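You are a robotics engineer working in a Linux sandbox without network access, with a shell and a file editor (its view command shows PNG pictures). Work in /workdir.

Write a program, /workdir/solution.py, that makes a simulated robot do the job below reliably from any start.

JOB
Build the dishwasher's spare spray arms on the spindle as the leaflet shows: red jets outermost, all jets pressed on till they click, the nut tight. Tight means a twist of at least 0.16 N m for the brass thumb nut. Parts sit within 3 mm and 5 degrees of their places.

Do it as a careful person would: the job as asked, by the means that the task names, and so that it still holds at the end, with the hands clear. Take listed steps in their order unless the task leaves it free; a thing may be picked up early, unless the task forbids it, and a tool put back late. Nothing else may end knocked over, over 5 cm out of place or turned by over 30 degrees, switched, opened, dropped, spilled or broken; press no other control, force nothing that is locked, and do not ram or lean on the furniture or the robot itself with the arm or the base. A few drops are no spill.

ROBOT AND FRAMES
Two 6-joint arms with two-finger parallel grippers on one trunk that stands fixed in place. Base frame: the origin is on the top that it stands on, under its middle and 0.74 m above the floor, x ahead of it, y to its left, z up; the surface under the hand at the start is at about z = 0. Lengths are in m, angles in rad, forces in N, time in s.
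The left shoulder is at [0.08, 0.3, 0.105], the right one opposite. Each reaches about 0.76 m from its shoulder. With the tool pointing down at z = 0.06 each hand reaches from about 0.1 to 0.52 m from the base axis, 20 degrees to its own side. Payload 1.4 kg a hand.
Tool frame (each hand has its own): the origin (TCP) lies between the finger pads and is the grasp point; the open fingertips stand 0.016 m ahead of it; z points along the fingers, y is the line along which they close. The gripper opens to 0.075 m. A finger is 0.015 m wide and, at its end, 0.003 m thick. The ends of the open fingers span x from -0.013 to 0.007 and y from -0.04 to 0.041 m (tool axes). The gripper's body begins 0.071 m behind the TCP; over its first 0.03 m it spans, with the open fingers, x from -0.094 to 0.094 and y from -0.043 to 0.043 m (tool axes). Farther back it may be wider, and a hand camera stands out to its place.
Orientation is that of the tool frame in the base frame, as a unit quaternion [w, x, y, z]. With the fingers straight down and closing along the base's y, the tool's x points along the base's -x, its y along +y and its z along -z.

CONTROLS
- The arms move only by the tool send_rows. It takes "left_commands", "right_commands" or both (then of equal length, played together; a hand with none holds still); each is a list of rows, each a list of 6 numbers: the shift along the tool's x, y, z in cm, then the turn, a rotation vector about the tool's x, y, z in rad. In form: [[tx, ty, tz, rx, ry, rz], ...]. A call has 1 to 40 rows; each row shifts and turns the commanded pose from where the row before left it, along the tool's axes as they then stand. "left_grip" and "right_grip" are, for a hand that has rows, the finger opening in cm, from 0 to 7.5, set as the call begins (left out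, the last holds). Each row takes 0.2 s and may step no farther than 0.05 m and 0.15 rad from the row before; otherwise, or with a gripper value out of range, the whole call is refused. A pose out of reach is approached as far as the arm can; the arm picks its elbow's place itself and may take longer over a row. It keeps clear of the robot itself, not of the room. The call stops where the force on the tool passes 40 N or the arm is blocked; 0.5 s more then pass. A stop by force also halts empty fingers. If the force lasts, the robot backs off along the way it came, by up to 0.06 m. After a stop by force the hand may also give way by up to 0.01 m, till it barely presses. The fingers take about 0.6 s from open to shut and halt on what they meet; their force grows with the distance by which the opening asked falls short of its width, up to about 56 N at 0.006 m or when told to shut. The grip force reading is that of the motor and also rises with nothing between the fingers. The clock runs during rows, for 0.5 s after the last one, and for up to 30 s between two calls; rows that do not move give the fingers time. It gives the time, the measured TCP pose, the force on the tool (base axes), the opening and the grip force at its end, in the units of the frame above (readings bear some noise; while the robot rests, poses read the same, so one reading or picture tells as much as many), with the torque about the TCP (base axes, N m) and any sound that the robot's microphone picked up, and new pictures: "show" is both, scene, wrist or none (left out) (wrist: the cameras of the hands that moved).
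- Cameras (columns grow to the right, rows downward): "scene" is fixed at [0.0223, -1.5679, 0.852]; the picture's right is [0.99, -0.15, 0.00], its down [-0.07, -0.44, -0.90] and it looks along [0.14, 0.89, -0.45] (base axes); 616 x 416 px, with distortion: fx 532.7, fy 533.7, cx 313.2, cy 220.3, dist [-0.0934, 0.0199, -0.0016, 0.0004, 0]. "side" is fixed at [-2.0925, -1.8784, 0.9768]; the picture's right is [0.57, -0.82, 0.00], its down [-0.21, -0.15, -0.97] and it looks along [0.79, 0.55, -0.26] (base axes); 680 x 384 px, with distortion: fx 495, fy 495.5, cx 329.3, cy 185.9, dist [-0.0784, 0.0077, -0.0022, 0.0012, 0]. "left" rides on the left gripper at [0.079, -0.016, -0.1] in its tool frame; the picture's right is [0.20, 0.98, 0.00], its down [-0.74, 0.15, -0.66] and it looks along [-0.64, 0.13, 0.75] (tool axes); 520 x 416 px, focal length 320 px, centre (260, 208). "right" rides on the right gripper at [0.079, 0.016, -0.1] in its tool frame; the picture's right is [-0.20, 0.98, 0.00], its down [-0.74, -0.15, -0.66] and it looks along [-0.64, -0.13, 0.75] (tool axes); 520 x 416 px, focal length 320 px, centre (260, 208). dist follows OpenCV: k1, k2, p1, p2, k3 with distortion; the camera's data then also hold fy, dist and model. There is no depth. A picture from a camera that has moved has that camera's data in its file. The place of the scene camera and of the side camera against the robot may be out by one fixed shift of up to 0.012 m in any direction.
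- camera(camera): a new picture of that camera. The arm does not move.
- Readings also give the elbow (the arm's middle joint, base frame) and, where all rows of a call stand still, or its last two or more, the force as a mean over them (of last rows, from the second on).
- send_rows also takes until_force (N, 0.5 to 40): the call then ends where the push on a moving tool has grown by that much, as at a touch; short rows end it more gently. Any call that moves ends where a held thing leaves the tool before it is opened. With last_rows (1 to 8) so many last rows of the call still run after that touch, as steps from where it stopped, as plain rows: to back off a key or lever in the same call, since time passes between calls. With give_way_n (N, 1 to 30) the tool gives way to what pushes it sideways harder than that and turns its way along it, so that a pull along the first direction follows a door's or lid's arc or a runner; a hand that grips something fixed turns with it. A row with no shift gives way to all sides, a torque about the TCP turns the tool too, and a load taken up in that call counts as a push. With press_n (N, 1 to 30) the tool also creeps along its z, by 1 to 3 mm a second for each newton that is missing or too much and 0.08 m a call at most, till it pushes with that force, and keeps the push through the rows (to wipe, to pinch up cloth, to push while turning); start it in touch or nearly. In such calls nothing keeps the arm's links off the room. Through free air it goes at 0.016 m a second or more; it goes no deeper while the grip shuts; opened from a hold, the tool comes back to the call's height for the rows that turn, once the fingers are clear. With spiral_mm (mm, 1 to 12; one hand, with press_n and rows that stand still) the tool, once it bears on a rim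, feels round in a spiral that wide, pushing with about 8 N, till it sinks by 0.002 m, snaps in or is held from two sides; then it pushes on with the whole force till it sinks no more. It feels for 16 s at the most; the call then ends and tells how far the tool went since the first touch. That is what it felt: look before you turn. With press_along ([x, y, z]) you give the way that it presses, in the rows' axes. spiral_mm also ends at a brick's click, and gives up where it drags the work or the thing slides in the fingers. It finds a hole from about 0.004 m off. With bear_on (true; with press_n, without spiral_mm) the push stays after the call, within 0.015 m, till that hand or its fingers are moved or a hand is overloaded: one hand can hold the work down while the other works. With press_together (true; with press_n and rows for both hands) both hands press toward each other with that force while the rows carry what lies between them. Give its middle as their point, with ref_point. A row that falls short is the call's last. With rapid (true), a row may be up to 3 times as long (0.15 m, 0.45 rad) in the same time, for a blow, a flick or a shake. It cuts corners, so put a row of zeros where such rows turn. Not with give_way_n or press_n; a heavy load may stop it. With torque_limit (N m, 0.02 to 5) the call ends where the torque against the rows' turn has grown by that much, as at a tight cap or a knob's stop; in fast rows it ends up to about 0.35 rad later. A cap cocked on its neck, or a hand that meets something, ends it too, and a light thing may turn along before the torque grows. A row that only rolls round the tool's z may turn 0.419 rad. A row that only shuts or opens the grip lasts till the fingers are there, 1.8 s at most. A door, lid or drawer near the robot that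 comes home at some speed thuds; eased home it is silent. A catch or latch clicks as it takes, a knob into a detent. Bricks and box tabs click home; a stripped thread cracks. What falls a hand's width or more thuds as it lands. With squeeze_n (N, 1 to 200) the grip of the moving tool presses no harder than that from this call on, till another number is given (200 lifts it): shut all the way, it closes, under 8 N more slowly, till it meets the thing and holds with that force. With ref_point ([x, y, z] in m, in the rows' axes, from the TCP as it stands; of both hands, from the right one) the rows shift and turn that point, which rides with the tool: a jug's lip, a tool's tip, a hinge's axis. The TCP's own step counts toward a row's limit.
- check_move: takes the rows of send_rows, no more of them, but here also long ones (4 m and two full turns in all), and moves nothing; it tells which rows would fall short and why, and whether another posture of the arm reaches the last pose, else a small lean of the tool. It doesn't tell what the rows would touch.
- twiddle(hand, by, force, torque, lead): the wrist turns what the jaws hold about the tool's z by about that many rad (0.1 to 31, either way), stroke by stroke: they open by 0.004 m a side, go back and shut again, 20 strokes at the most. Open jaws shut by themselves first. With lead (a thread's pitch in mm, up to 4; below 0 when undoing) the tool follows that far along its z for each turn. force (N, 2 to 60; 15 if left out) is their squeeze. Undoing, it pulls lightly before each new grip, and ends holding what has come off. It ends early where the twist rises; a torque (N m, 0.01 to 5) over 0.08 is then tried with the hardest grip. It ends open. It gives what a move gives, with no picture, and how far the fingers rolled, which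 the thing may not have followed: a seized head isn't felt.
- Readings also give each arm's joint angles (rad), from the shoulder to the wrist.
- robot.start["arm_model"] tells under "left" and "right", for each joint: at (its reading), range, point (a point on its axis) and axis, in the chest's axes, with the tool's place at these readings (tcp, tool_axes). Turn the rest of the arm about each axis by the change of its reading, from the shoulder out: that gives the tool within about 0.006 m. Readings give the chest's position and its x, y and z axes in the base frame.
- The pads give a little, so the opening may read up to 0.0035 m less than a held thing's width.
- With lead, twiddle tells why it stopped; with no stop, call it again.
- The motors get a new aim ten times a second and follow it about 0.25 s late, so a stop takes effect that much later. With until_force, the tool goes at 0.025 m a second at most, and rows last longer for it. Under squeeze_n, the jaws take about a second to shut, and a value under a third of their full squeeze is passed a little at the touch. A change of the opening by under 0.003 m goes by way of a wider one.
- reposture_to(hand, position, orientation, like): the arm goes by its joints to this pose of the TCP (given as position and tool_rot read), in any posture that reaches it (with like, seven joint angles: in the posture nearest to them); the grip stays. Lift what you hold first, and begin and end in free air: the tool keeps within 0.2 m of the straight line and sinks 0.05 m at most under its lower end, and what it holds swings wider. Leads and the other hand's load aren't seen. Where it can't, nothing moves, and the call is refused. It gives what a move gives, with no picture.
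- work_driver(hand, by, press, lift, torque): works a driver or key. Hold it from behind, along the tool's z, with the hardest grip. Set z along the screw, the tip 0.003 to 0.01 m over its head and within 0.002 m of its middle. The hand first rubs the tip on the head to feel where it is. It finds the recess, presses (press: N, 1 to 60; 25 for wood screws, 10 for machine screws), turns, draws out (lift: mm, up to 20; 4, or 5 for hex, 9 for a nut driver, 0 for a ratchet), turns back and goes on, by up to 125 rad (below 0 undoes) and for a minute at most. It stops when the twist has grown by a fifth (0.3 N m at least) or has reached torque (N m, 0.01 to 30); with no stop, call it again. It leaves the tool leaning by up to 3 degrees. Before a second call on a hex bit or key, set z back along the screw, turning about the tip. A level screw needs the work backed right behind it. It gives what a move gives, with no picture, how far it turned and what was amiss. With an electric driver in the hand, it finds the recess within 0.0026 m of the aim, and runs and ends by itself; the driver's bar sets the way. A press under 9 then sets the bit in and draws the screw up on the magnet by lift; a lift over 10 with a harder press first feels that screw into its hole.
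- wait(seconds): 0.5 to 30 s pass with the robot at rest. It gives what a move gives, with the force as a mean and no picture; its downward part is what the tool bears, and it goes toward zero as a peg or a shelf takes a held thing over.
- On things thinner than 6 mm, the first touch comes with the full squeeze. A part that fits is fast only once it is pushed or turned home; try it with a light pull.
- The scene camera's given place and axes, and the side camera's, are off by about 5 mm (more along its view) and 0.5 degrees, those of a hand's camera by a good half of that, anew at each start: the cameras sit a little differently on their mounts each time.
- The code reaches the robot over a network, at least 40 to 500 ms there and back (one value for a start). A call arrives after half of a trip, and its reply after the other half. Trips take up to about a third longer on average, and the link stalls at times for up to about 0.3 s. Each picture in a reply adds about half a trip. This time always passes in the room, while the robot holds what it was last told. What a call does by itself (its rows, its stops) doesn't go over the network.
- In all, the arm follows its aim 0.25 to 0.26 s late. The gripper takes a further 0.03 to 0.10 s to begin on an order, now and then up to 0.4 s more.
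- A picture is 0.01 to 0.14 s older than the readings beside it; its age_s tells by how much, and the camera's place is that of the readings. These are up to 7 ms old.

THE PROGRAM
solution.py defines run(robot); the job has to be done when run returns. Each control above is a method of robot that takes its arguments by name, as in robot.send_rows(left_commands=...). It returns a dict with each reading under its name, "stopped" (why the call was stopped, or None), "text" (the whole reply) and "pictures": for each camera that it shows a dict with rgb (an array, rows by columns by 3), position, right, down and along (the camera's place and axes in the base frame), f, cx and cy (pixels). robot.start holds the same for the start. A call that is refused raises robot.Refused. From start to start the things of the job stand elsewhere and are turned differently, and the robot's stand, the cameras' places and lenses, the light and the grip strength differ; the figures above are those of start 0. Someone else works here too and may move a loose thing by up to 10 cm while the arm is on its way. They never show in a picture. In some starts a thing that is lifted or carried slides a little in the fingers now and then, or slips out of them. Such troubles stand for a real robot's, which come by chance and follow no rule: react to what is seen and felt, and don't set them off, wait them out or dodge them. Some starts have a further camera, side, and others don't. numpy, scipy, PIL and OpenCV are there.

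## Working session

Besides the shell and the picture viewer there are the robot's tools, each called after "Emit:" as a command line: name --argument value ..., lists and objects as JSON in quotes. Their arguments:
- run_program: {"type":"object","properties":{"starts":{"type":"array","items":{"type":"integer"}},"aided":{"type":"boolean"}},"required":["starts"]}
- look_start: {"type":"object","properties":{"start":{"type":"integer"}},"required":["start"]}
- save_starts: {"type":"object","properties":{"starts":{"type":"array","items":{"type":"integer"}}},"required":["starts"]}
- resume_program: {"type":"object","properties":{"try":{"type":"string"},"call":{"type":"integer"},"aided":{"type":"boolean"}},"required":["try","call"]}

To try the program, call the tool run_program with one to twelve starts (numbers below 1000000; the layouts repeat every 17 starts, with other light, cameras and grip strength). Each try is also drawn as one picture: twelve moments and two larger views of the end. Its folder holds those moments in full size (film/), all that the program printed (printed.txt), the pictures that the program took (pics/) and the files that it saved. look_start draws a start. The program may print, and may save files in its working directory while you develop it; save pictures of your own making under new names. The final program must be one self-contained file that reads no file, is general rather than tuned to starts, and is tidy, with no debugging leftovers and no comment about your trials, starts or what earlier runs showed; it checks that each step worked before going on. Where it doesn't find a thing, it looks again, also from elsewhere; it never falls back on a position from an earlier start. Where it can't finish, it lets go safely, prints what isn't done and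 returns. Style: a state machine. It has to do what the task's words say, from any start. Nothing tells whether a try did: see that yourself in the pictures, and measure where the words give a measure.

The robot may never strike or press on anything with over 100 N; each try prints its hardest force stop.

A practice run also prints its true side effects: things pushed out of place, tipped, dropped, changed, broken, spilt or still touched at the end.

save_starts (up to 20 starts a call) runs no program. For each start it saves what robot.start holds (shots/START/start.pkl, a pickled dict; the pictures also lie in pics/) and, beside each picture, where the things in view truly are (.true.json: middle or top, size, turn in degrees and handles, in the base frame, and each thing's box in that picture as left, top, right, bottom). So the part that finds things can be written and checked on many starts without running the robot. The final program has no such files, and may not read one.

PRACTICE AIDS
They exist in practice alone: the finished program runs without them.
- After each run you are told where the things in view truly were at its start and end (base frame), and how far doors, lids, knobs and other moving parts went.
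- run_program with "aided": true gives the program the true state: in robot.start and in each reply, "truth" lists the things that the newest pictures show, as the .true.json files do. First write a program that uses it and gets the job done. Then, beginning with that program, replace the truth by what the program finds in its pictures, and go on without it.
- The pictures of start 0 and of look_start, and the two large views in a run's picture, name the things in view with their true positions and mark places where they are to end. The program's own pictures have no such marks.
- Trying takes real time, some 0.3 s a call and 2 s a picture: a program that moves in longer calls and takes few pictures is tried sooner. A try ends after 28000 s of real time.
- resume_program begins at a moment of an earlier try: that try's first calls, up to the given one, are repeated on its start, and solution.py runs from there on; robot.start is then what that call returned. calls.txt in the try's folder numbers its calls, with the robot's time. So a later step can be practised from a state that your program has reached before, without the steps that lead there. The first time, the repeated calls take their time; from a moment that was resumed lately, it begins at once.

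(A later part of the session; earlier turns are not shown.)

Emit:
run_program --starts '[112,103,108,110,90,80,85,65,47,41]' --aided true

```text
start 112: the program ran to its end; ended at 1805 s after 631 calls; force stops 0; side effects: none; picture: runs/040_start112/film.png
truly, at the start (base frame, m): slide ring middle [0.388, 0.088, 0.008], turned 34.0 degrees; wide wash arm middle [0.185, 0.033, 0.015], turned 127.0 degrees; spacer bush middle [0.455, -0.157, 0.011], turned 171.0 degrees; thin rinse arm middle [0.253, -0.25, 0.013], turned -170.0 degrees; brass thumb nut middle [0.329, -0.502, 0.011], turned -18.0 degrees; wash jet middle [0.504, -0.253, 0.011], turned -161.0 degrees; wash jet middle [0.368, -0.044, 0.011], turned -120.0 degrees; drive jet middle [0.42, -0.231, 0.011], turned 155.0 degrees; drive jet middle [0.488, 0.163, 0.011], turned -93.0 degrees; rinse jet middle [0.331, -0.182, 0.011], turned 120.0 degrees; rinse jet middle [0.44, -0.301, 0.011], turned -178.0 degrees; rinse jet middle [0.273, -0.485, 0.011], turned 9.0 degrees; rinse jet middle [0.399, -0.492, 0.011], turned -155.0 degrees; push pin middle [0.409, 0.285, 0.024], turned -90.0 degrees; push pin middle [0.359, 0.285, 0.024], turned -90.0 degrees; rack tag middle [0.474, 0.295, 0.02], turned -90.0 degrees
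truly, at the end (base frame, m): slide ring middle [0.389, -0.16, 0.034], turned -4.0 degrees; wide wash arm middle [0.389, -0.16, 0.051], turned 90.0 degrees; spacer bush middle [0.389, -0.16, 0.072], turned -128.0 degrees; thin rinse arm middle [0.389, -0.16, 0.09], turned 180.0 degrees; brass thumb nut middle [0.389, -0.16, 0.107], turned 80.0 degrees; wash jet middle [0.389, -0.105, 0.064], turned -29.0 degrees; wash jet middle [0.388, -0.215, 0.064], turned -136.0 degrees; wash jet middle [0.389, -0.067, 0.064], turned -159.0 degrees; wash jet middle [0.388, -0.253, 0.064], turned -75.0 degrees; drive jet middle [0.388, -0.291, 0.064], turned -65.0 degrees; drive jet middle [0.389, -0.029, 0.064], turned -173.0 degrees; rinse jet middle [0.501, -0.16, 0.101], turned 105.0 degrees; rinse jet middle [0.451, -0.16, 0.101], turned 32.0 degrees; rinse jet middle [0.327, -0.16, 0.101], turned -147.0 degrees; push pin middle [0.259, 0.285, 0.024], turned -90.0 degrees; push pin middle [0.309, 0.285, 0.024], turned -90.0 degrees
done
clock 1805.2 cpu 139 calls 631

start 103: the program ran to its end; ended at 1660 s after 598 calls; force stops 0; side effects: none; picture: runs/040_start103/film.png
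truly, at the start (base frame, m): slide ring middle [0.35, -0.193, 0.008], turned 31.0 degrees; wide wash arm middle [0.197, -0.044, 0.016], turned 119.0 degrees; spacer bush middle [0.502, -0.186, 0.011], turned -18.0 degrees; thin rinse arm middle [0.181, -0.409, 0.012], turned -102.0 degrees; brass thumb nut middle [0.361, -0.512, 0.011], turned -32.0 degrees; wash jet middle [0.329, 0.062, 0.011], turned -154.0 degrees; wash jet middle [0.32, -0.247, 0.011], turned 25.0 degrees; wash jet middle [0.403, -0.12, 0.011], turned 174.0 degrees; drive jet middle [0.388, -0.031, 0.011], turned 39.0 degrees; rinse jet middle [0.279, -0.361, 0.011], turned 45.0 degrees; rinse jet middle [0.405, -0.388, 0.011], turned -57.0 degrees; rinse jet middle [0.489, -0.278, 0.011], turned 124.0 degrees; rinse jet middle [0.259, -0.593, 0.011], turned -22.0 degrees; top rail middle [0.369, 0.295, 0.009], turned 0.0 degrees; top rail middle [0.369, 0.243, 0.009], turned 0.0 degrees; push pin middle [0.409, 0.185, 0.024], turned -90.0 degrees
truly, at the end (base frame, m): slide ring middle [0.389, -0.26, 0.034], turned -67.0 degrees; wide wash arm middle [0.389, -0.26, 0.051], turned 90.0 degrees; spacer bush middle [0.389, -0.26, 0.072], turned -12.0 degrees; thin rinse arm middle [0.389, -0.26, 0.09], turned 1.0 degrees; brass thumb nut middle [0.389, -0.26, 0.107], turned 51.0 degrees; wash jet middle [0.388, -0.353, 0.064], turned 107.0 degrees; wash jet middle [0.388, -0.315, 0.064], turned 31.0 degrees; wash jet middle [0.389, -0.205, 0.064], turned -45.0 degrees; drive jet middle [0.388, -0.391, 0.064], turned -110.0 degrees; rinse jet middle [0.451, -0.259, 0.101], turned 75.0 degrees; rinse jet middle [0.501, -0.259, 0.101], turned -73.0 degrees; rinse jet middle [0.277, -0.261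, 0.101], turned 62.0 degrees; rinse jet middle [0.327, -0.261, 0.101], turned 31.0 degrees; shot glass rack middle [0.369, 0.47, 0.033], turned -90.0 degrees; top rail middle [0.369, 0.295, 0.009], turned 0.0 degrees; long divider middle [0.369, 0.645, 0.03], turned 0.0 degrees
the spacer bush isn't where it was
done
clock 1659.8 cpu 135 calls 598

start 108: the program ran to its end; ended at 1447 s after 504 calls; force stops 0; side effects: none; picture: runs/040_start108/film.png
truly, at the start (base frame, m): slide ring middle [0.326, 0.078, 0.008], turned -149.0 degrees; wide wash arm middle [0.256, -0.036, 0.016], turned 87.0 degrees; spacer bush middle [0.506, -0.249, 0.011], turned -103.0 degrees; thin rinse arm middle [0.17, -0.495, 0.012], turned -111.0 degrees; brass thumb nut middle [0.55, -0.564, 0.008], turned 133.0 degrees; wash jet middle [0.097, -0.112, 0.008], turned -25.0 degrees; wash jet middle [0.157, -0.196, 0.008], turned -81.0 degrees; wash jet middle [0.291, -0.296, 0.011], turned 83.0 degrees; wash jet middle [0.54, 0.052, 0.008], turned 154.0 degrees; drive jet middle [0.455, -0.219, 0.011], turned 115.0 degrees; rinse jet middle [0.287, -0.382, 0.011], turned -40.0 degrees; rinse jet middle [0.428, -0.593, 0.011], turned 28.0 degrees; rinse jet middle [0.406, -0.505, 0.011], turned 45.0 degrees; rinse jet middle [0.202, -0.334, 0.008], turned -85.0 degrees; top rail middle [0.369, 0.295, 0.009], turned 0.0 degrees; top rail middle [0.369, 0.243, 0.009], turned 0.0 degrees
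truly, at the end (base frame, m): slide ring middle [0.389, -0.26, 0.034], turned 135.0 degrees; wide wash arm middle [0.389, -0.26, 0.051], turned 90.0 degrees; spacer bush middle [0.389, -0.26, 0.072], turned -53.0 degrees; thin rinse arm middle [0.389, -0.26, 0.09], turned 0.0 degrees; brass thumb nut middle [0.389, -0.26, 0.107], turned -145.0 degrees; wash jet middle [0.389, -0.353, 0.064], turned -162.0 degrees; wash jet middle [0.389, -0.205, 0.064], turned 15.0 degrees; wash jet middle [0.389, -0.315, 0.064], turned 74.0 degrees; wash jet middle [0.39, -0.167, 0.064], turned 102.0 degrees; drive jet middle [0.388, -0.391, 0.064], turned 17.0 degrees; rinse jet middle [0.451, -0.26, 0.101], turned -42.0 degrees; rinse jet middle [0.501, -0.26, 0.101], turned 67.0 degrees; rinse jet middle [0.327, -0.26, 0.101], turned 74.0 degrees; rinse jet middle [0.277, -0.26, 0.101], turned -24.0 degrees; shot glass rack middle [0.369, 0.47, 0.033], turned -90.0 degrees; long divider middle [0.369, 0.645, 0.03], turned 0.0 degrees
done
clock 1446.9 cpu 98 calls 504

start 110: the program ran to its end; ended at 1607 s after 606 calls; force stops 0; side effects: none; picture: runs/040_start110/film.png
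truly, at the start (base frame, m): slide ring middle [0.502, -0.012, 0.008], turned -77.0 degrees; wide wash arm middle [0.185, 0.0, 0.015], turned -66.0 degrees; spacer bush middle [0.359, -0.258, 0.011], turned -64.0 degrees; thin rinse arm middle [0.252, -0.365, 0.013], turned 91.0 degrees; brass thumb nut middle [0.401, -0.336, 0.011], turned -117.0 degrees; wash jet middle [0.454, -0.209, 0.011], turned 125.0 degrees; wash jet middle [0.434, -0.259, 0.011], turned 98.0 degrees; wash jet middle [0.468, -0.158, 0.011], turned 98.0 degrees; wash jet middle [0.301, -0.153, 0.011], turned -157.0 degrees; drive jet middle [0.501, 0.084, 0.011], turned 171.0 degrees; rinse jet middle [0.369, -0.401, 0.011], turned 105.0 degrees; rinse jet middle [0.207, -0.414, 0.009], turned 126.0 degrees; rinse jet middle [0.457, -0.044, 0.011], turned 67.0 degrees; rinse jet middle [0.354, -0.503, 0.011], turned 41.0 degrees; push pin middle [0.409, 0.285, 0.024], turned -90.0 degrees; push pin middle [0.359, 0.285, 0.024], turned -90.0 degrees
truly, at the end (base frame, m): slide ring middle [0.389, -0.16, 0.034], turned -77.0 degrees; wide wash arm middle [0.389, -0.16, 0.051], turned -90.0 degrees; spacer bush middle [0.389, -0.16, 0.072], turned -63.0 degrees; thin rinse arm middle [0.389, -0.16, 0.09], turned -180.0 degrees; brass thumb nut middle [0.389, -0.16, 0.107], turned -147.0 degrees; wash jet middle [0.389, -0.215, 0.064], turned -143.0 degrees; wash jet middle [0.388, -0.253, 0.064], turned -170.0 degrees; wash jet middle [0.39, -0.067, 0.064], turned 149.0 degrees; wash jet middle [0.39, -0.105, 0.064], turned -151.0 degrees; drive jet middle [0.388, -0.291, 0.064], turned -132.0 degrees; drive jet middle [0.39, -0.029, 0.064], turned 118.0 degrees; rinse jet middle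 [0.277, -0.16, 0.101], turned 129.0 degrees; rinse jet middle [0.327, -0.16, 0.101], turned -168.0 degrees; rinse jet middle [0.451, -0.16, 0.101], turned 59.0 degrees; rinse jet middle [0.501, -0.16, 0.101], turned 75.0 degrees; push pin middle [0.259, 0.285, 0.024], turned -90.0 degrees
the blue wash jet isn't where it was
stopped: stopped in row 20 (right hand): the held thing left the tool; the commanded pose is now the measured one
done
clock 1607.2 cpu 124 calls 606

start 90: the program ran to its end; ended at 2063 s after 730 calls; force stops 0; side effects: none; picture: runs/040_start90/film.png
truly, at the start (base frame, m): wide wash arm middle [0.335, 0.284, 0.016], turned -176.0 degrees; spacer bush middle [0.489, -0.037, 0.011], turned 107.0 degrees; thin rinse arm middle [0.23, -0.111, 0.013], turned -101.0 degrees; brass thumb nut middle [0.302, -0.294, 0.011], turned 164.0 degrees; wash jet middle [0.342, 0.085, 0.011], turned -20.0 degrees; wash jet middle [0.462, -0.195, 0.011], turned 81.0 degrees; wash jet middle [0.347, 0.136, 0.011], turned 1.0 degrees; wash jet middle [0.38, -0.005, 0.011], turned -73.0 degrees; drive jet middle [0.433, 0.088, 0.011], turned -47.0 degrees; drive jet middle [0.299, 0.064, 0.011], turned 124.0 degrees; rinse jet middle [0.34, -0.034, 0.011], turned -139.0 degrees; rinse jet middle [0.349, -0.108, 0.011], turned 117.0 degrees; rinse jet middle [0.315, -0.178, 0.011], turned -33.0 degrees; rinse jet middle [0.317, -0.426, 0.008], turned 29.0 degrees; push pin middle [0.409, 0.385, 0.024], turned -90.0 degrees; push pin middle [0.359, 0.385, 0.024], turned -90.0 degrees
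truly, at the end (base frame, m): wide wash arm middle [0.389, -0.06, 0.051], turned 91.0 degrees; spacer bush middle [0.389, -0.06, 0.072], turned 62.0 degrees; thin rinse arm middle [0.389, -0.06, 0.09], turned -180.0 degrees; brass thumb nut middle [0.389, -0.06, 0.107], turned -106.0 degrees; wash jet middle [0.388, -0.005, 0.064], turned -104.0 degrees; wash jet middle [0.388, 0.033, 0.064], turned -16.0 degrees; drive jet middle [0.388, 0.071, 0.064], turned -59.0 degrees; rinse jet middle [0.277, -0.061, 0.101], turned 58.0 degrees; push pin middle [0.259, 0.385, 0.024], turned -90.0 degrees; push pin middle [0.309, 0.385, 0.024], turned -90.0 degrees; top rail middle [0.369, 0.443, 0.009], turned 0.0 degrees; top rail middle [0.369, 0.495, 0.009], turned 0.0 degrees; face gasket middle [0.179, -0.675, 0.014], turned -90.0 degrees; spray face middle [0.269, -0.67, 0.008], turned -90.0 degrees; shot glass rack middle [0.369, 0.67, 0.033], turned -90.0 degrees; rubber bumper middle [0.369, -0.675, 0.016], turned -90.0 degrees
the red drive jet isn't where it was
done
clock 2063.0 cpu 189 calls 730

start 80: the program ran to its end; ended at 1798 s after 577 calls; force stops 0; side effects: none; picture: runs/040_start80/film.png
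truly, at the start (base frame, m): slide ring middle [0.377, 0.481, 0.008], turned 108.0 degrees; wide wash arm middle [0.165, 0.165, 0.013], turned -83.0 degrees; spacer bush middle [0.498, -0.026, 0.011], turned -81.0 degrees; thin rinse arm middle [0.438, -0.054, 0.013], turned 88.0 degrees; brass thumb nut middle [0.337, 0.215, 0.011], turned 66.0 degrees; wash jet middle [0.387, 0.263, 0.011], turned -7.0 degrees; wash jet middle [0.368, 0.06, 0.011], turned -118.0 degrees; wash jet middle [0.424, 0.368, 0.011], turned -4.0 degrees; drive jet middle [0.484, 0.32, 0.011], turned 166.0 degrees; rinse jet middle [0.459, 0.174, 0.011], turned -114.0 degrees; rubber bumper middle [0.369, -0.475, 0.016], turned -90.0 degrees; spray face middle [0.269, -0.47, 0.008], turned -90.0 degrees; spray arm set leaflet middle [0.636, 0.14, 0.133], turned -90.0 degrees; face gasket middle [0.179, -0.475, 0.014], turned -90.0 degrees; rack tag middle [0.474, 0.595, 0.02], turned -90.0 degrees; top rail middle [0.369, 0.643, 0.009], turned 0.0 degrees
truly, at the end (base frame, m): wide wash arm middle [0.389, 0.14, 0.051], turned -90.0 degrees; spacer bush middle [0.389, 0.14, 0.072], turned -45.0 degrees; thin rinse arm middle [0.389, 0.14, 0.09], turned 179.0 degrees; brass thumb nut middle [0.389, 0.14, 0.107], turned 73.0 degrees; wash jet middle [0.389, 0.233, 0.064], turned -81.0 degrees; wash jet middle [0.389, 0.047, 0.064], turned 58.0 degrees; wash jet middle [0.389, 0.085, 0.064], turned -118.0 degrees; wash jet middle [0.389, 0.195, 0.064], turned -116.0 degrees; drive jet middle [0.389, 0.271, 0.064], turned 26.0 degrees; drive jet middle [0.389, 0.009, 0.064], turned 76.0 degrees; rinse jet middle [0.327, 0.141, 0.101], turned -170.0 degrees; face gasket middle [0.179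, -0.475, 0.014], turned -90.0 degrees; spray face middle [0.269, -0.47, 0.008], turned -90.0 degrees; rubber bumper middle [0.369, -0.475, 0.016], turned -90.0 degrees; top rail middle [0.369, 0.643, 0.009], turned 0.0 degrees; rack tag middle [0.474, 0.553, 0.02], turned -90.0 degrees
stopped: stopped in row 10 (left hand): the held thing left the tool; the commanded pose is now the measured one
the brass thumb nut has slipped from the fingers
done
clock 1798.1 cpu 128 calls 577

start 85: the program ran to its end; ended at 1860 s after 640 calls; force stops 0; side effects: none; picture: runs/040_start85/film.png
truly, at the start (base frame, m): slide ring middle [0.399, 0.206, 0.008], turned -128.0 degrees; wide wash arm middle [0.215, 0.001, 0.016], turned 159.0 degrees; spacer bush middle [0.489, -0.436, 0.008], turned 86.0 degrees; thin rinse arm middle [0.17, -0.227, 0.013], turned -94.0 degrees; brass thumb nut middle [0.356, -0.238, 0.011], turned 13.0 degrees; wash jet middle [0.301, 0.184, 0.011], turned 164.0 degrees; wash jet middle [0.439, 0.008, 0.011], turned -169.0 degrees; wash jet middle [0.406, 0.092, 0.011], turned -116.0 degrees; wash jet middle [0.426, -0.176, 0.011], turned 172.0 degrees; drive jet middle [0.472, 0.143, 0.011], turned 143.0 degrees; drive jet middle [0.421, -0.125, 0.011], turned -151.0 degrees; rinse jet middle [0.299, -0.452, 0.011], turned 18.0 degrees; rinse jet middle [0.431, -0.079, 0.011], turned 98.0 degrees; rinse jet middle [0.331, -0.417, 0.011], turned 180.0 degrees; rinse jet middle [0.282, -0.39, 0.011], turned -10.0 degrees; rack tag middle [0.424, 0.303, 0.02], turned -90.0 degrees
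truly, at the end (base frame, m): slide ring middle [0.339, -0.11, 0.034], turned 165.0 degrees; wide wash arm middle [0.339, -0.11, 0.051], turned 90.0 degrees; spacer bush middle [0.339, -0.11, 0.072], turned 130.0 degrees; thin rinse arm middle [0.339, -0.11, 0.09], turned -180.0 degrees; brass thumb nut middle [0.339, -0.11, 0.107], turned 50.0 degrees; wash jet middle [0.338, -0.017, 0.064], turned 97.0 degrees; wash jet middle [0.339, -0.165, 0.064], turned -162.0 degrees; wash jet middle [0.339, -0.055, 0.064], turned -152.0 degrees; wash jet middle [0.34, -0.203, 0.064], turned -18.0 degrees; drive jet middle [0.338, 0.021, 0.064], turned -29.0 degrees; drive jet middle [0.34, -0.241, 0.064], turned -128.0 degrees; rinse jet middle [0.451, -0.11, 0.101], turned 17.0 degrees; rinse jet middle [0.401, -0.11, 0.101], turned 165.0 degrees; rinse jet middle [0.227, -0.11, 0.101], turned 149.0 degrees; rinse jet middle [0.277, -0.11, 0.101], turned 13.0 degrees; push pin middle [0.209, 0.335, 0.024], turned -90.0 degrees
done
clock 1860.1 cpu 130 calls 640

start 65: the program ran to its end; ended at 1565 s after 575 calls; force stops 0; side effects: none; picture: runs/040_start65/film.png
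truly, at the start (base frame, m): slide ring middle [0.418, -0.002, 0.008], turned 135.0 degrees; wide wash arm middle [0.236, 0.106, 0.016], turned 2.0 degrees; spacer bush middle [0.151, -0.15, 0.008], turned 16.0 degrees; thin rinse arm middle [0.367, -0.121, 0.013], turned -176.0 degrees; brass thumb nut middle [0.334, -0.218, 0.011], turned -57.0 degrees; wash jet middle [0.356, 0.012, 0.011], turned 21.0 degrees; wash jet middle [0.23, -0.182, 0.011], turned -24.0 degrees; wash jet middle [0.197, 0.208, 0.008], turned 173.0 degrees; wash jet middle [0.423, 0.227, 0.011], turned 139.0 degrees; drive jet middle [0.272, 0.194, 0.011], turned 169.0 degrees; rinse jet middle [0.547, -0.295, 0.008], turned 107.0 degrees; rinse jet middle [0.264, -0.252, 0.011], turned -45.0 degrees; rinse jet middle [0.504, -0.205, 0.011], turned 104.0 degrees; rinse jet middle [0.504, -0.43, 0.008], turned 103.0 degrees; push pin middle [0.409, 0.385, 0.024], turned -90.0 degrees; push pin middle [0.359, 0.385, 0.024], turned -90.0 degrees
truly, at the end (base frame, m): wide wash arm middle [0.389, -0.06, 0.051], turned 91.0 degrees; spacer bush middle [0.389, -0.06, 0.072], turned 33.0 degrees; thin rinse arm middle [0.389, -0.06, 0.09], turned -180.0 degrees; brass thumb nut middle [0.389, -0.06, 0.107], turned -4.0 degrees; wash jet middle [0.388, -0.005, 0.064], turned -52.0 degrees; wash jet middle [0.39, -0.153, 0.064], turned 53.0 degrees; wash jet middle [0.39, -0.115, 0.064], turned -169.0 degrees; wash jet middle [0.388, 0.033, 0.064], turned 72.0 degrees; drive jet middle [0.388, 0.071, 0.064], turned 104.0 degrees; drive jet middle [0.39, -0.191, 0.064], turned -27.0 degrees; rinse jet middle [0.501, -0.06, 0.101], turned 38.0 degrees; rinse jet middle [0.277, -0.06,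 0.101], turned -40.0 degrees; rinse jet middle [0.451, -0.06, 0.101], turned 67.0 degrees; rinse jet middle [0.327, -0.06, 0.101], turned 117.0 degrees; top rail middle [0.369, 0.495, 0.009], turned 0.0 degrees; top rail middle [0.369, 0.443, 0.009], turned 0.0 degrees
the thin rinse arm isn't where it was
done
clock 1565.0 cpu 123 calls 575

start 47: the program ran to its end; ended at 1965 s after 690 calls; force stops 0; side effects: none; picture: runs/040_start47/film.png
truly, at the start (base frame, m): slide ring middle [0.367, 0.334, 0.008], turned 62.0 degrees; wide wash arm middle [0.13, 0.115, 0.015], turned 3.0 degrees; spacer bush middle [0.187, -0.23, 0.011], turned -31.0 degrees; thin rinse arm middle [0.152, -0.087, 0.013], turned 2.0 degrees; brass thumb nut middle [0.255, -0.023, 0.011], turned -176.0 degrees; wash jet middle [0.41, 0.087, 0.011], turned -128.0 degrees; wash jet middle [0.497, 0.27, 0.008], turned 132.0 degrees; wash jet middle [0.408, 0.268, 0.011], turned -126.0 degrees; drive jet middle [0.313, 0.053, 0.011], turned 101.0 degrees; rinse jet middle [0.371, -0.077, 0.011], turned 130.0 degrees; rinse jet middle [0.478, -0.274, 0.009], turned 28.0 degrees; rinse jet middle [0.314, -0.234, 0.011], turned 106.0 degrees; rinse jet middle [0.101, -0.137, 0.008], turned 109.0 degrees; rack tag middle [0.424, 0.403, 0.02], turned -90.0 degrees; push pin middle [0.359, 0.435, 0.024], turned -90.0 degrees; rack tag middle [0.424, 0.445, 0.02], turned -90.0 degrees
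truly, at the end (base frame, m): slide ring middle [0.339, -0.01, 0.034], turned -42.0 degrees; wide wash arm middle [0.339, -0.01, 0.051], turned 91.0 degrees; spacer bush middle [0.339, -0.01, 0.072], turned 1.0 degrees; thin rinse arm middle [0.339, -0.01, 0.09], turned 0.0 degrees; brass thumb nut middle [0.339, -0.01, 0.107], turned -140.0 degrees; wash jet middle [0.339, -0.065, 0.064], turned 155.0 degrees; wash jet middle [0.338, 0.083, 0.064], turned -22.0 degrees; wash jet middle [0.338, 0.045, 0.064], turned -12.0 degrees; wash jet middle [0.34, -0.103, 0.064], turned 151.0 degrees; drive jet middle [0.34, -0.141, 0.064], turned 103.0 degrees; drive jet middle [0.337, 0.121, 0.064], turned -93.0 degrees; rinse jet middle [0.451, -0.009, 0.101], turned 49.0 degrees; rinse jet middle [0.401, -0.01, 0.101], turned 110.0 degrees; rinse jet middle [0.277, -0.01, 0.101], turned 79.0 degrees; top rail middle [0.319, 0.493, 0.009], turned 0.0 degrees; top rail middle [0.319, 0.545, 0.009], turned 0.0 degrees
the brass thumb nut isn't where it was
the yellow rinse jet didn't click
the yellow rinse jet didn't click
done
clock 1964.6 cpu 140 calls 690

start 41: the program ran to its end; ended at 2093 s after 721 calls; force stops 0; side effects: none; picture: runs/040_start41/film.png
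truly, at the start (base frame, m): slide ring middle [0.095, 0.15, 0.005], turned 155.0 degrees; wide wash arm middle [0.272, 0.207, 0.016], turned -91.0 degrees; spacer bush middle [0.453, 0.038, 0.011], turned 87.0 degrees; thin rinse arm middle [0.179, -0.183, 0.01], turned 83.0 degrees; brass thumb nut middle [0.346, -0.183, 0.011], turned 103.0 degrees; wash jet middle [0.354, 0.397, 0.008], turned 36.0 degrees; wash jet middle [0.411, 0.385, 0.011], turned -75.0 degrees; wash jet middle [0.468, 0.223, 0.011], turned 13.0 degrees; wash jet middle [0.412, 0.317, 0.011], turned -11.0 degrees; drive jet middle [0.369, 0.191, 0.011], turned -172.0 degrees; drive jet middle [0.159, 0.206, 0.008], turned 126.0 degrees; rinse jet middle [0.417, -0.085, 0.011], turned -53.0 degrees; rinse jet middle [0.376, -0.015, 0.011], turned 54.0 degrees; rinse jet middle [0.494, -0.076, 0.011], turned 180.0 degrees; rinse jet middle [0.358, 0.097, 0.011], turned 117.0 degrees; rack tag middle [0.474, 0.453, 0.02], turned -90.0 degrees
truly, at the end (base frame, m): slide ring middle [0.389, 0.04, 0.034], turned 140.0 degrees; wide wash arm middle [0.389, 0.04, 0.051], turned -90.0 degrees; spacer bush middle [0.389, 0.04, 0.072], turned 31.0 degrees; thin rinse arm middle [0.389, 0.04, 0.09], turned 180.0 degrees; brass thumb nut middle [0.389, 0.04, 0.107], turned 163.0 degrees; wash jet middle [0.389, 0.133, 0.064], turned 28.0 degrees; wash jet middle [0.388, -0.053, 0.064], turned 113.0 degrees; wash jet middle [0.389, -0.015, 0.064], turned -77.0 degrees; wash jet middle [0.389, 0.095, 0.064], turned -103.0 degrees; drive jet middle [0.388, -0.091, 0.064], turned -166.0 degrees; drive jet middle [0.39, 0.171, 0.064], turned 26.0 degrees; rinse jet middle [0.327, 0.04, 0.101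], turned 17.0 degrees; rinse jet middle [0.501, 0.04, 0.101], turned 80.0 degrees; rinse jet middle [0.277, 0.041, 0.101], turned 147.0 degrees; rinse jet middle [0.451, 0.04, 0.101], turned 173.0 degrees; face gasket middle [0.179, -0.575, 0.014], turned -90.0 degrees
the slide ring isn't where it was
the fingers didn't get the slide ring
the blue wash jet isn't where it was
the red drive jet isn't where it was
the thin rinse arm isn't where it was
stopped: stopped in row 19 (left hand): the held thing left the tool; the commanded pose is now the measured one
done
clock 2092.8 cpu 160 calls 721
```

```bash
cd /workdir; ls; cat mk.sh; wc -l src/*; ls runs | tail -30
```

```text
__pycache__
bak
dev
mk.sh
pics
runs
shots
solution.py
src
start0
#!/bin/sh
# ./mk.sh final | dev [resume.pkl]
cd /workdir
if [ "$1" = final ]; then cat src/*.py > solution.py; else cat src/*.py dev/rec.py > solution.py; [ -n "$2" ] && sed -i "s|^RESUME=None|RESUME='/workdir/$2'|" solution.py; fi
python3 -m py_compile solution.py && wc -l solution.py
   125 src/a_base.py
   293 src/b_hand.py
    71 src/c_parts.py
   311 src/d_vision.py
   409 src/e_bench.py
   463 src/f_plan.py
   645 src/g_job.py
  2317 total
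037_start85
037_start86
037_start87
037_start88
037_start89
037_start90
037_start91
038_start101
038_start102
038_start103
038_start104
038_start105
038_start106
038_start107
038_start108
038_start109
038_start110
038_start111
038_start112
039_start112
040_start103
040_start108
040_start110
040_start112
040_start41
040_start47
040_start65
040_start80
040_start85
040_start90
```

```bash
cd /workdir; grep -h precontact runs/040_*/log.txt | head -150
```

```text
      precontact #206 believed [ 0.8  0.6 12.3] true [-0.   1.  12.2] head 2 d 0.055 tilt 0.15
      precontact #230 believed [ 1.8  0.4 10.6] true [ 1.   0.6 11.1] head 0 d 0.093 tilt 0.3
      precontact #254 believed [ 1.1 -0.8 10.8] true [ 1.  -0.  11.2] head -0 d 0.093 tilt 0.6
      precontact #301 believed [1.5 0.4 9.7] true [-0.   1.  10.1] head 1 d 0.055 tilt 0.15
      precontact #324 believed [ 1.1  0.9 10. ] true [ 1.  -0.   9.7] head -0 d 0.131 tilt 0.15
      precontact #351 believed [ 1.4  0.3 10.4] true [ 1. -1. 10.] head -14 d 0.131 tilt 0.45
      precontact #438 believed [-0.4  1.  11.4] true [ 0.   0.  11.2] head -180 d 0.112 tilt 0.15
      precontact #462 believed [-0.1  0.7 11. ] true [ 1.  -1.  11.7] head -180 d 0.061 tilt 0.15
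      precontact #485 believed [ 1.3  0.6 11.2] true [ 2.   1.  11.7] head -1 d 0.061 tilt 0.3
      precontact #510 believed [ 2.1  0.1 11.5] true [ 2.  1. 12.] head -1 d 0.112 tilt 0.3
      precontact #143 believed [1.3 0.1 9.1] true [0.  1.  8.2] head -2 d 0.093 tilt 0.0
      precontact #166 believed [ 2.1  0.2 10.8] true [ 1.  -0.   9.9] head -2 d 0.055 tilt 0.0
      precontact #188 believed [ 1.9  0.2 12.3] true [ 2.   0.1 11.8] head 0 d 0.055 tilt 0.0
      precontact #215 believed [ 0.4 -0.4 10.9] true [ 0.  -0.6 10. ] head -151 d 0.093 tilt 0.6
      precontact #242 believed [ 1.  -0.3 11.2] true [ 0.   1.3 10.5] head -0 d 0.131 tilt 0.3
      precontact #267 believed [ 1.8  0.4 12.2] true [ 1.   1.3 11.7] head 0 d 0.131 tilt 0.15
      precontact #335 believed [ 0.4  0.5 10.8] true [ 1.  -0.1 10.7] head 179 d 0.061 tilt 0.15
      precontact #358 believed [ 1.1  0.2 12.6] true [ 1.  -0.1 12.7] head -1 d 0.061 tilt 0.3
      precontact #383 believed [ 1.5  0.3 10.7] true [ 2.  -1.  10.3] head -1 d 0.112 tilt 0.45
      precontact #406 believed [ 0.2  0.8 11.8] true [ 0.   0.  11.4] head 179 d 0.112 tilt 0.15
      precontact #199 believed [ 1.1  0.  12.6] true [-1.  -0.1 12.2] head 2 d 0.055 tilt 0.15
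      precontact #225 believed [-0.5 -0.1 11.6] true [ 1.  -1.  12.1] head 180 d 0.055 tilt 0.15
      precontact #249 believed [-0.3 -0.  10.5] true [ 0.  -0.4 10.6] head -179 d 0.093 tilt 0.0
      precontact #274 believed [ 1.4  0.2 10.1] true [1.  1.  9.5] head 0 d 0.093 tilt 0.3
      precontact #300 believed [ 0.3 -1.   9.6] true [ 1.  -2.3  9.9] head 179 d 0.131 tilt 0.15
      precontact #331 believed [-0.7 -0.6 11.7] true [ 1.   0.7 12.1] head -166 d 0.131 tilt 0.45
      precontact #411 believed [-0.1  0.6 10.6] true [0.  1.  9.9] head 179 d 0.112 tilt 0.15
      precontact #436 believed [ 0.  -0.8 10.8] true [-2.   1.   8.4] head 179 d 0.061 tilt 0.15
      precontact #470 believed [ 1.1 -0.1 11.4] true [ 2.  -0.  11.2] head -1 d 0.112 tilt 0.45
      precontact #498 believed [ 1.5 -0.5 12.4] true [ 2.   1.  11.7] head -1 d 0.061 tilt 0.3
      precontact #222 believed [-0.2  0.6 12.7] true [ 0.   1.6 12.1] head 180 d 0.093 tilt 0.15
      precontact #248 believed [0.7 0.4 9.6] true [1.  1.  8.8] head -14 d 0.055 tilt 0.45
      precontact #273 believed [ 0.1 -0.4 11.5] true [ 0.1 -1.1 10.9] head -178 d 0.055 tilt 0.3
      precontact #301 believed [ 0.   0.1 11. ] true [ 0.   0.2 10.2] head -177 d 0.093 tilt 0.6
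      precontact #330 believed [-0.1  1.2  9.4] true [ 2.2 -0.   8.9] head -162 d 0.131 tilt 0.45
      precontact #358 believed [ 0.1  0.3 10.2] true [ 1.3  0.2 10.3] head 168 d 0.131 tilt 0.3
      precontact #447 believed [ 0.9  0.1 11.1] true [ 0.   0.  10.4] head -179 d 0.061 tilt 0.15
      precontact #471 believed [ 1.   0.3 11.2] true [ 2.  -0.  11.2] head -0 d 0.061 tilt 0.3
      precontact #496 believed [-0.7  0.4 10.8] true [-1. -0. 10.] head -180 d 0.112 tilt 0.15
      precontact #525 believed [ 1.2  0.7 11.3] true [ 1. -0. 12.] head -0 d 0.112 tilt 0.45
      precontact #264 believed [0.8 0.4 9.9] true [ 1.   1.  10.8] head -179 d 0.055 tilt 0.15
      precontact #294 believed [ 2.2 -2.1  8.2] true [ 1.1 -2.   9.3] head 1 d 0.055 tilt 0.3
      precontact #319 believed [0.4 1.  9.4] true [1.  1.  9.8] head -180 d 0.093 tilt 0.0
      precontact #352 believed [ 1.8  0.1 12. ] true [ 2.  -0.  12.9] head -1 d 0.093 tilt 0.72
      precontact #382 believed [ 0.4  0.1 11.1] true [ 0.  -0.3 11.8] head 164 d 0.131 tilt 0.3
      precontact #416 believed [-0.3  0.2 10.7] true [ 1.1  0.4 11.3] head 178 d 0.131 tilt 0.0
      precontact #505 believed [ 0.1  0.7 10.7] true [ 1.1  0.8 11.4] head 178 d 0.061 tilt 0.3
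      precontact #532 believed [-0.7  0.1 11.5] true [ 0.1  0.1 11.2] head -167 d 0.112 tilt 0.45
      precontact #562 believed [ 0.7 -0.3  9.6] true [-0.  -1.1  9.7] head -2 d 0.061 tilt 0.45
      precontact #587 believed [ 1.  -0.3 12.8] true [ 0.  -1.9 13.3] head -2 d 0.112 tilt 0.6
      precontact #223 believed [ 0.8  0.1 10.2] true [-0.  -0.6  9.2] head -2 d 0.093 tilt 0.45
      precontact #251 believed [-0.8  0.4 10. ] true [-1.  1.  9.] head -180 d 0.055 tilt 0.15
      precontact #279 believed [ 2.7  0.6 12.5] true [ 3.   0.  12.4] head 15 d 0.055 tilt 0.3
      precontact #306 believed [ 0.7 -0.  11.2] true [-0.   1.  11.1] head 180 d 0.093 tilt 0.0
      precontact #333 believed [-0.2 -0.  11.9] true [ 1.  -1.3 11.9] head 179 d 0.131 tilt 0.15
      precontact #358 believed [0.4 0.9 9.6] true [ 1.   0.7 10.3] head -180 d 0.131 tilt 0.0
      precontact #430 believed [-1.  -0.3 13. ] true [-1.  -0.1 13. ] head -179 d 0.112 tilt 0.15
      precontact #454 believed [-0.2 -0.6 12.2] true [ 0.   0.1 11.5] head -179 d 0.061 tilt 0.15
      precontact #476 believed [ 0.4 -0.4  9.7] true [0.  0.  9.2] head 0 d 0.061 tilt 0.45
      precontact #504 believed [ 1.9  1.3 15.4] true [-1.   1.1 14. ] head 14 d 0.112 tilt 0.45
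      precontact #536 believed [ 2.3  1.5 17.2] true [ 0.1  2.  18.6] head 14 d 0.112 tilt 0.45
      precontact #589 believed [ 1.7  3.3 12.4] true [ 1.1  4.  11.5] head -1 d 0.112 tilt 0.45
      precontact #172 believed [ 0.4 -0.5 10.6] true [ 1.   0.7 11.1] head -163 d 0.093 tilt 0.3
      precontact #200 believed [ 0.2  0.4 10.3] true [ 0.  -0.1  9.6] head -177 d 0.055 tilt 0.45
      precontact #223 believed [0.9 0.1 9.5] true [ 1.1 -1.7  9.5] head 167 d 0.093 tilt 0.3
      precontact #252 believed [ 0.1 -0.7 11.1] true [ 1.  -0.  11.8] head -164 d 0.055 tilt 0.72
      precontact #275 believed [-0.7 -0.1  9.9] true [ 0.2  0.9 10.5] head -164 d 0.131 tilt 0.3
      precontact #301 believed [ 0.3 -0.  10.7] true [ 1.2 -0.1 10. ] head 167 d 0.131 tilt 0.3
      precontact #371 believed [ 0.7 -0.6 10.2] true [ 0. -1. 10.] head 180 d 0.112 tilt 0.15
      precontact #396 believed [-0.2  1.  10.3] true [1.  1.  9.5] head 179 d 0.061 tilt 0.3
      precontact #423 believed [ 1.4  0.6 10.5] true [ 1.   0.9 10.4] head -1 d 0.061 tilt 0.45
      precontact #449 believed [ 0.4 -0.1 12.8] true [ 0.1  0.1 13.2] head -2 d 0.112 tilt 0.72
      precontact #184 believed [-0.5  0.  10.2] true [-0.   1.  10.6] head -180 d 0.093 tilt 0.0
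      precontact #208 believed [ 0.1  0.6 10.3] true [-0.   2.  10.3] head -179 d 0.055 tilt 0.15
      precontact #233 believed [ 1.3 -0.2 11.5] true [-1.  -0.  11.5] head 2 d 0.055 tilt 0.3
      precontact #254 believed [ 0.7  0.4 11.6] true [ 1.   0.6 11.5] head 0 d 0.093 tilt 0.6
      precontact #279 believed [-0.3 -0.5 12.3] true [-0.   1.  12.1] head -180 d 0.131 tilt 0.15
      precontact #303 believed [ 0.7 -0.4 10. ] true [ 0.  -0.   9.4] head -0 d 0.131 tilt 0.3
      precontact #387 believed [ 0.9  0.  10. ] true [ 1.  -0.1  9.7] head -0 d 0.061 tilt 0.3
      precontact #413 believed [-0.6 -0.5 10.5] true [ 1.  -1.1 10.7] head 180 d 0.061 tilt 0.3
      precontact #444 believed [-0.4  0.  13.4] true [ 0. -0. 13.] head -164 d 0.112 tilt 0.6
      precontact #473 believed [ 1.5 -1.8 13.9] true [ 1.1 -0.1 14.6] head 2 d 0.112 tilt 0.8
      precontact #176 believed [ 0.3  0.2 10.3] true [2.  0.  9.8] head -180 d 0.093 tilt 0.3
      precontact #203 believed [ 1.  -0.6 11.5] true [ 2.   0.  11.6] head -178 d 0.055 tilt 0.3
      precontact #229 believed [ 0.4  0.4 10.6] true [ 0.  -0.4 10.8] head -179 d 0.093 tilt 0.0
      precontact #254 believed [0.4 0.2 9.1] true [ 1.  -0.1  8.1] head -178 d 0.055 tilt 0.45
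      precontact #304 believed [0.6 0.5 8.9] true [3.  0.  9.7] head -179 d 0.131 tilt 0.15
      precontact #335 believed [-0.1 -0.5 10.5] true [0.  0.  9.8] head 164 d 0.131 tilt 0.15
      precontact #407 believed [ 0.  -0.8 10.6] true [ 1.  -1.  10.7] head -180 d 0.061 tilt 0.15
      precontact #433 believed [ 0.6  0.1 11.8] true [ 1. -0. 11.] head 180 d 0.112 tilt 0.15
      precontact #480 believed [ 1.2  0.5 10.3] true [ 0.   1.  11.9] head -1 d 0.112 tilt 0.45
      precontact #510 believed [ 1.4 -1.1 12.7] true [ 2.  -1.  13.3] head -15 d 0.061 tilt 0.8
      precontact #219 believed [-0.4  0.5 11.5] true [-1.  -0.2 11. ] head 177 d 0.093 tilt 0.15
      precontact #244 believed [ 0.4 -0.5 11.1] true [ 1.  -1.  11.6] head 178 d 0.055 tilt 0.3
      precontact #271 believed [-0.   0.  10.4] true [ 0.1  0.8 10.4] head -166 d 0.093 tilt 0.3
      precontact #294 believed [-0.1  0.9  9.2] true [0.1 1.1 8.8] head 179 d 0.055 tilt 0.45
      precontact #320 believed [ 0.5 -0.4 10.5] true [ 0.  -0.3  9.4] head 179 d 0.131 tilt 0.3
      precontact #462 believed [-0.9  0.1 10.3] true [-0.  -0.  10.4] head -179 d 0.131 tilt 0.15
      precontact #535 believed [ 0.3 -0.6 11.1] true [ 1.  -1.  10.8] head 180 d 0.112 tilt 0.15
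      precontact #567 believed [ 0.7 -0.3 11. ] true [ 0.  -0.1 10.2] head 179 d 0.061 tilt 0.3
      precontact #592 believed [ 2.2 -0.3 12.8] true [ 2.   1.  12.7] head -0 d 0.061 tilt 0.45
      precontact #614 believed [ 0.5  0.1 11.6] true [ 1.  -0.  11.6] head -0 d 0.112 tilt 0.6
```

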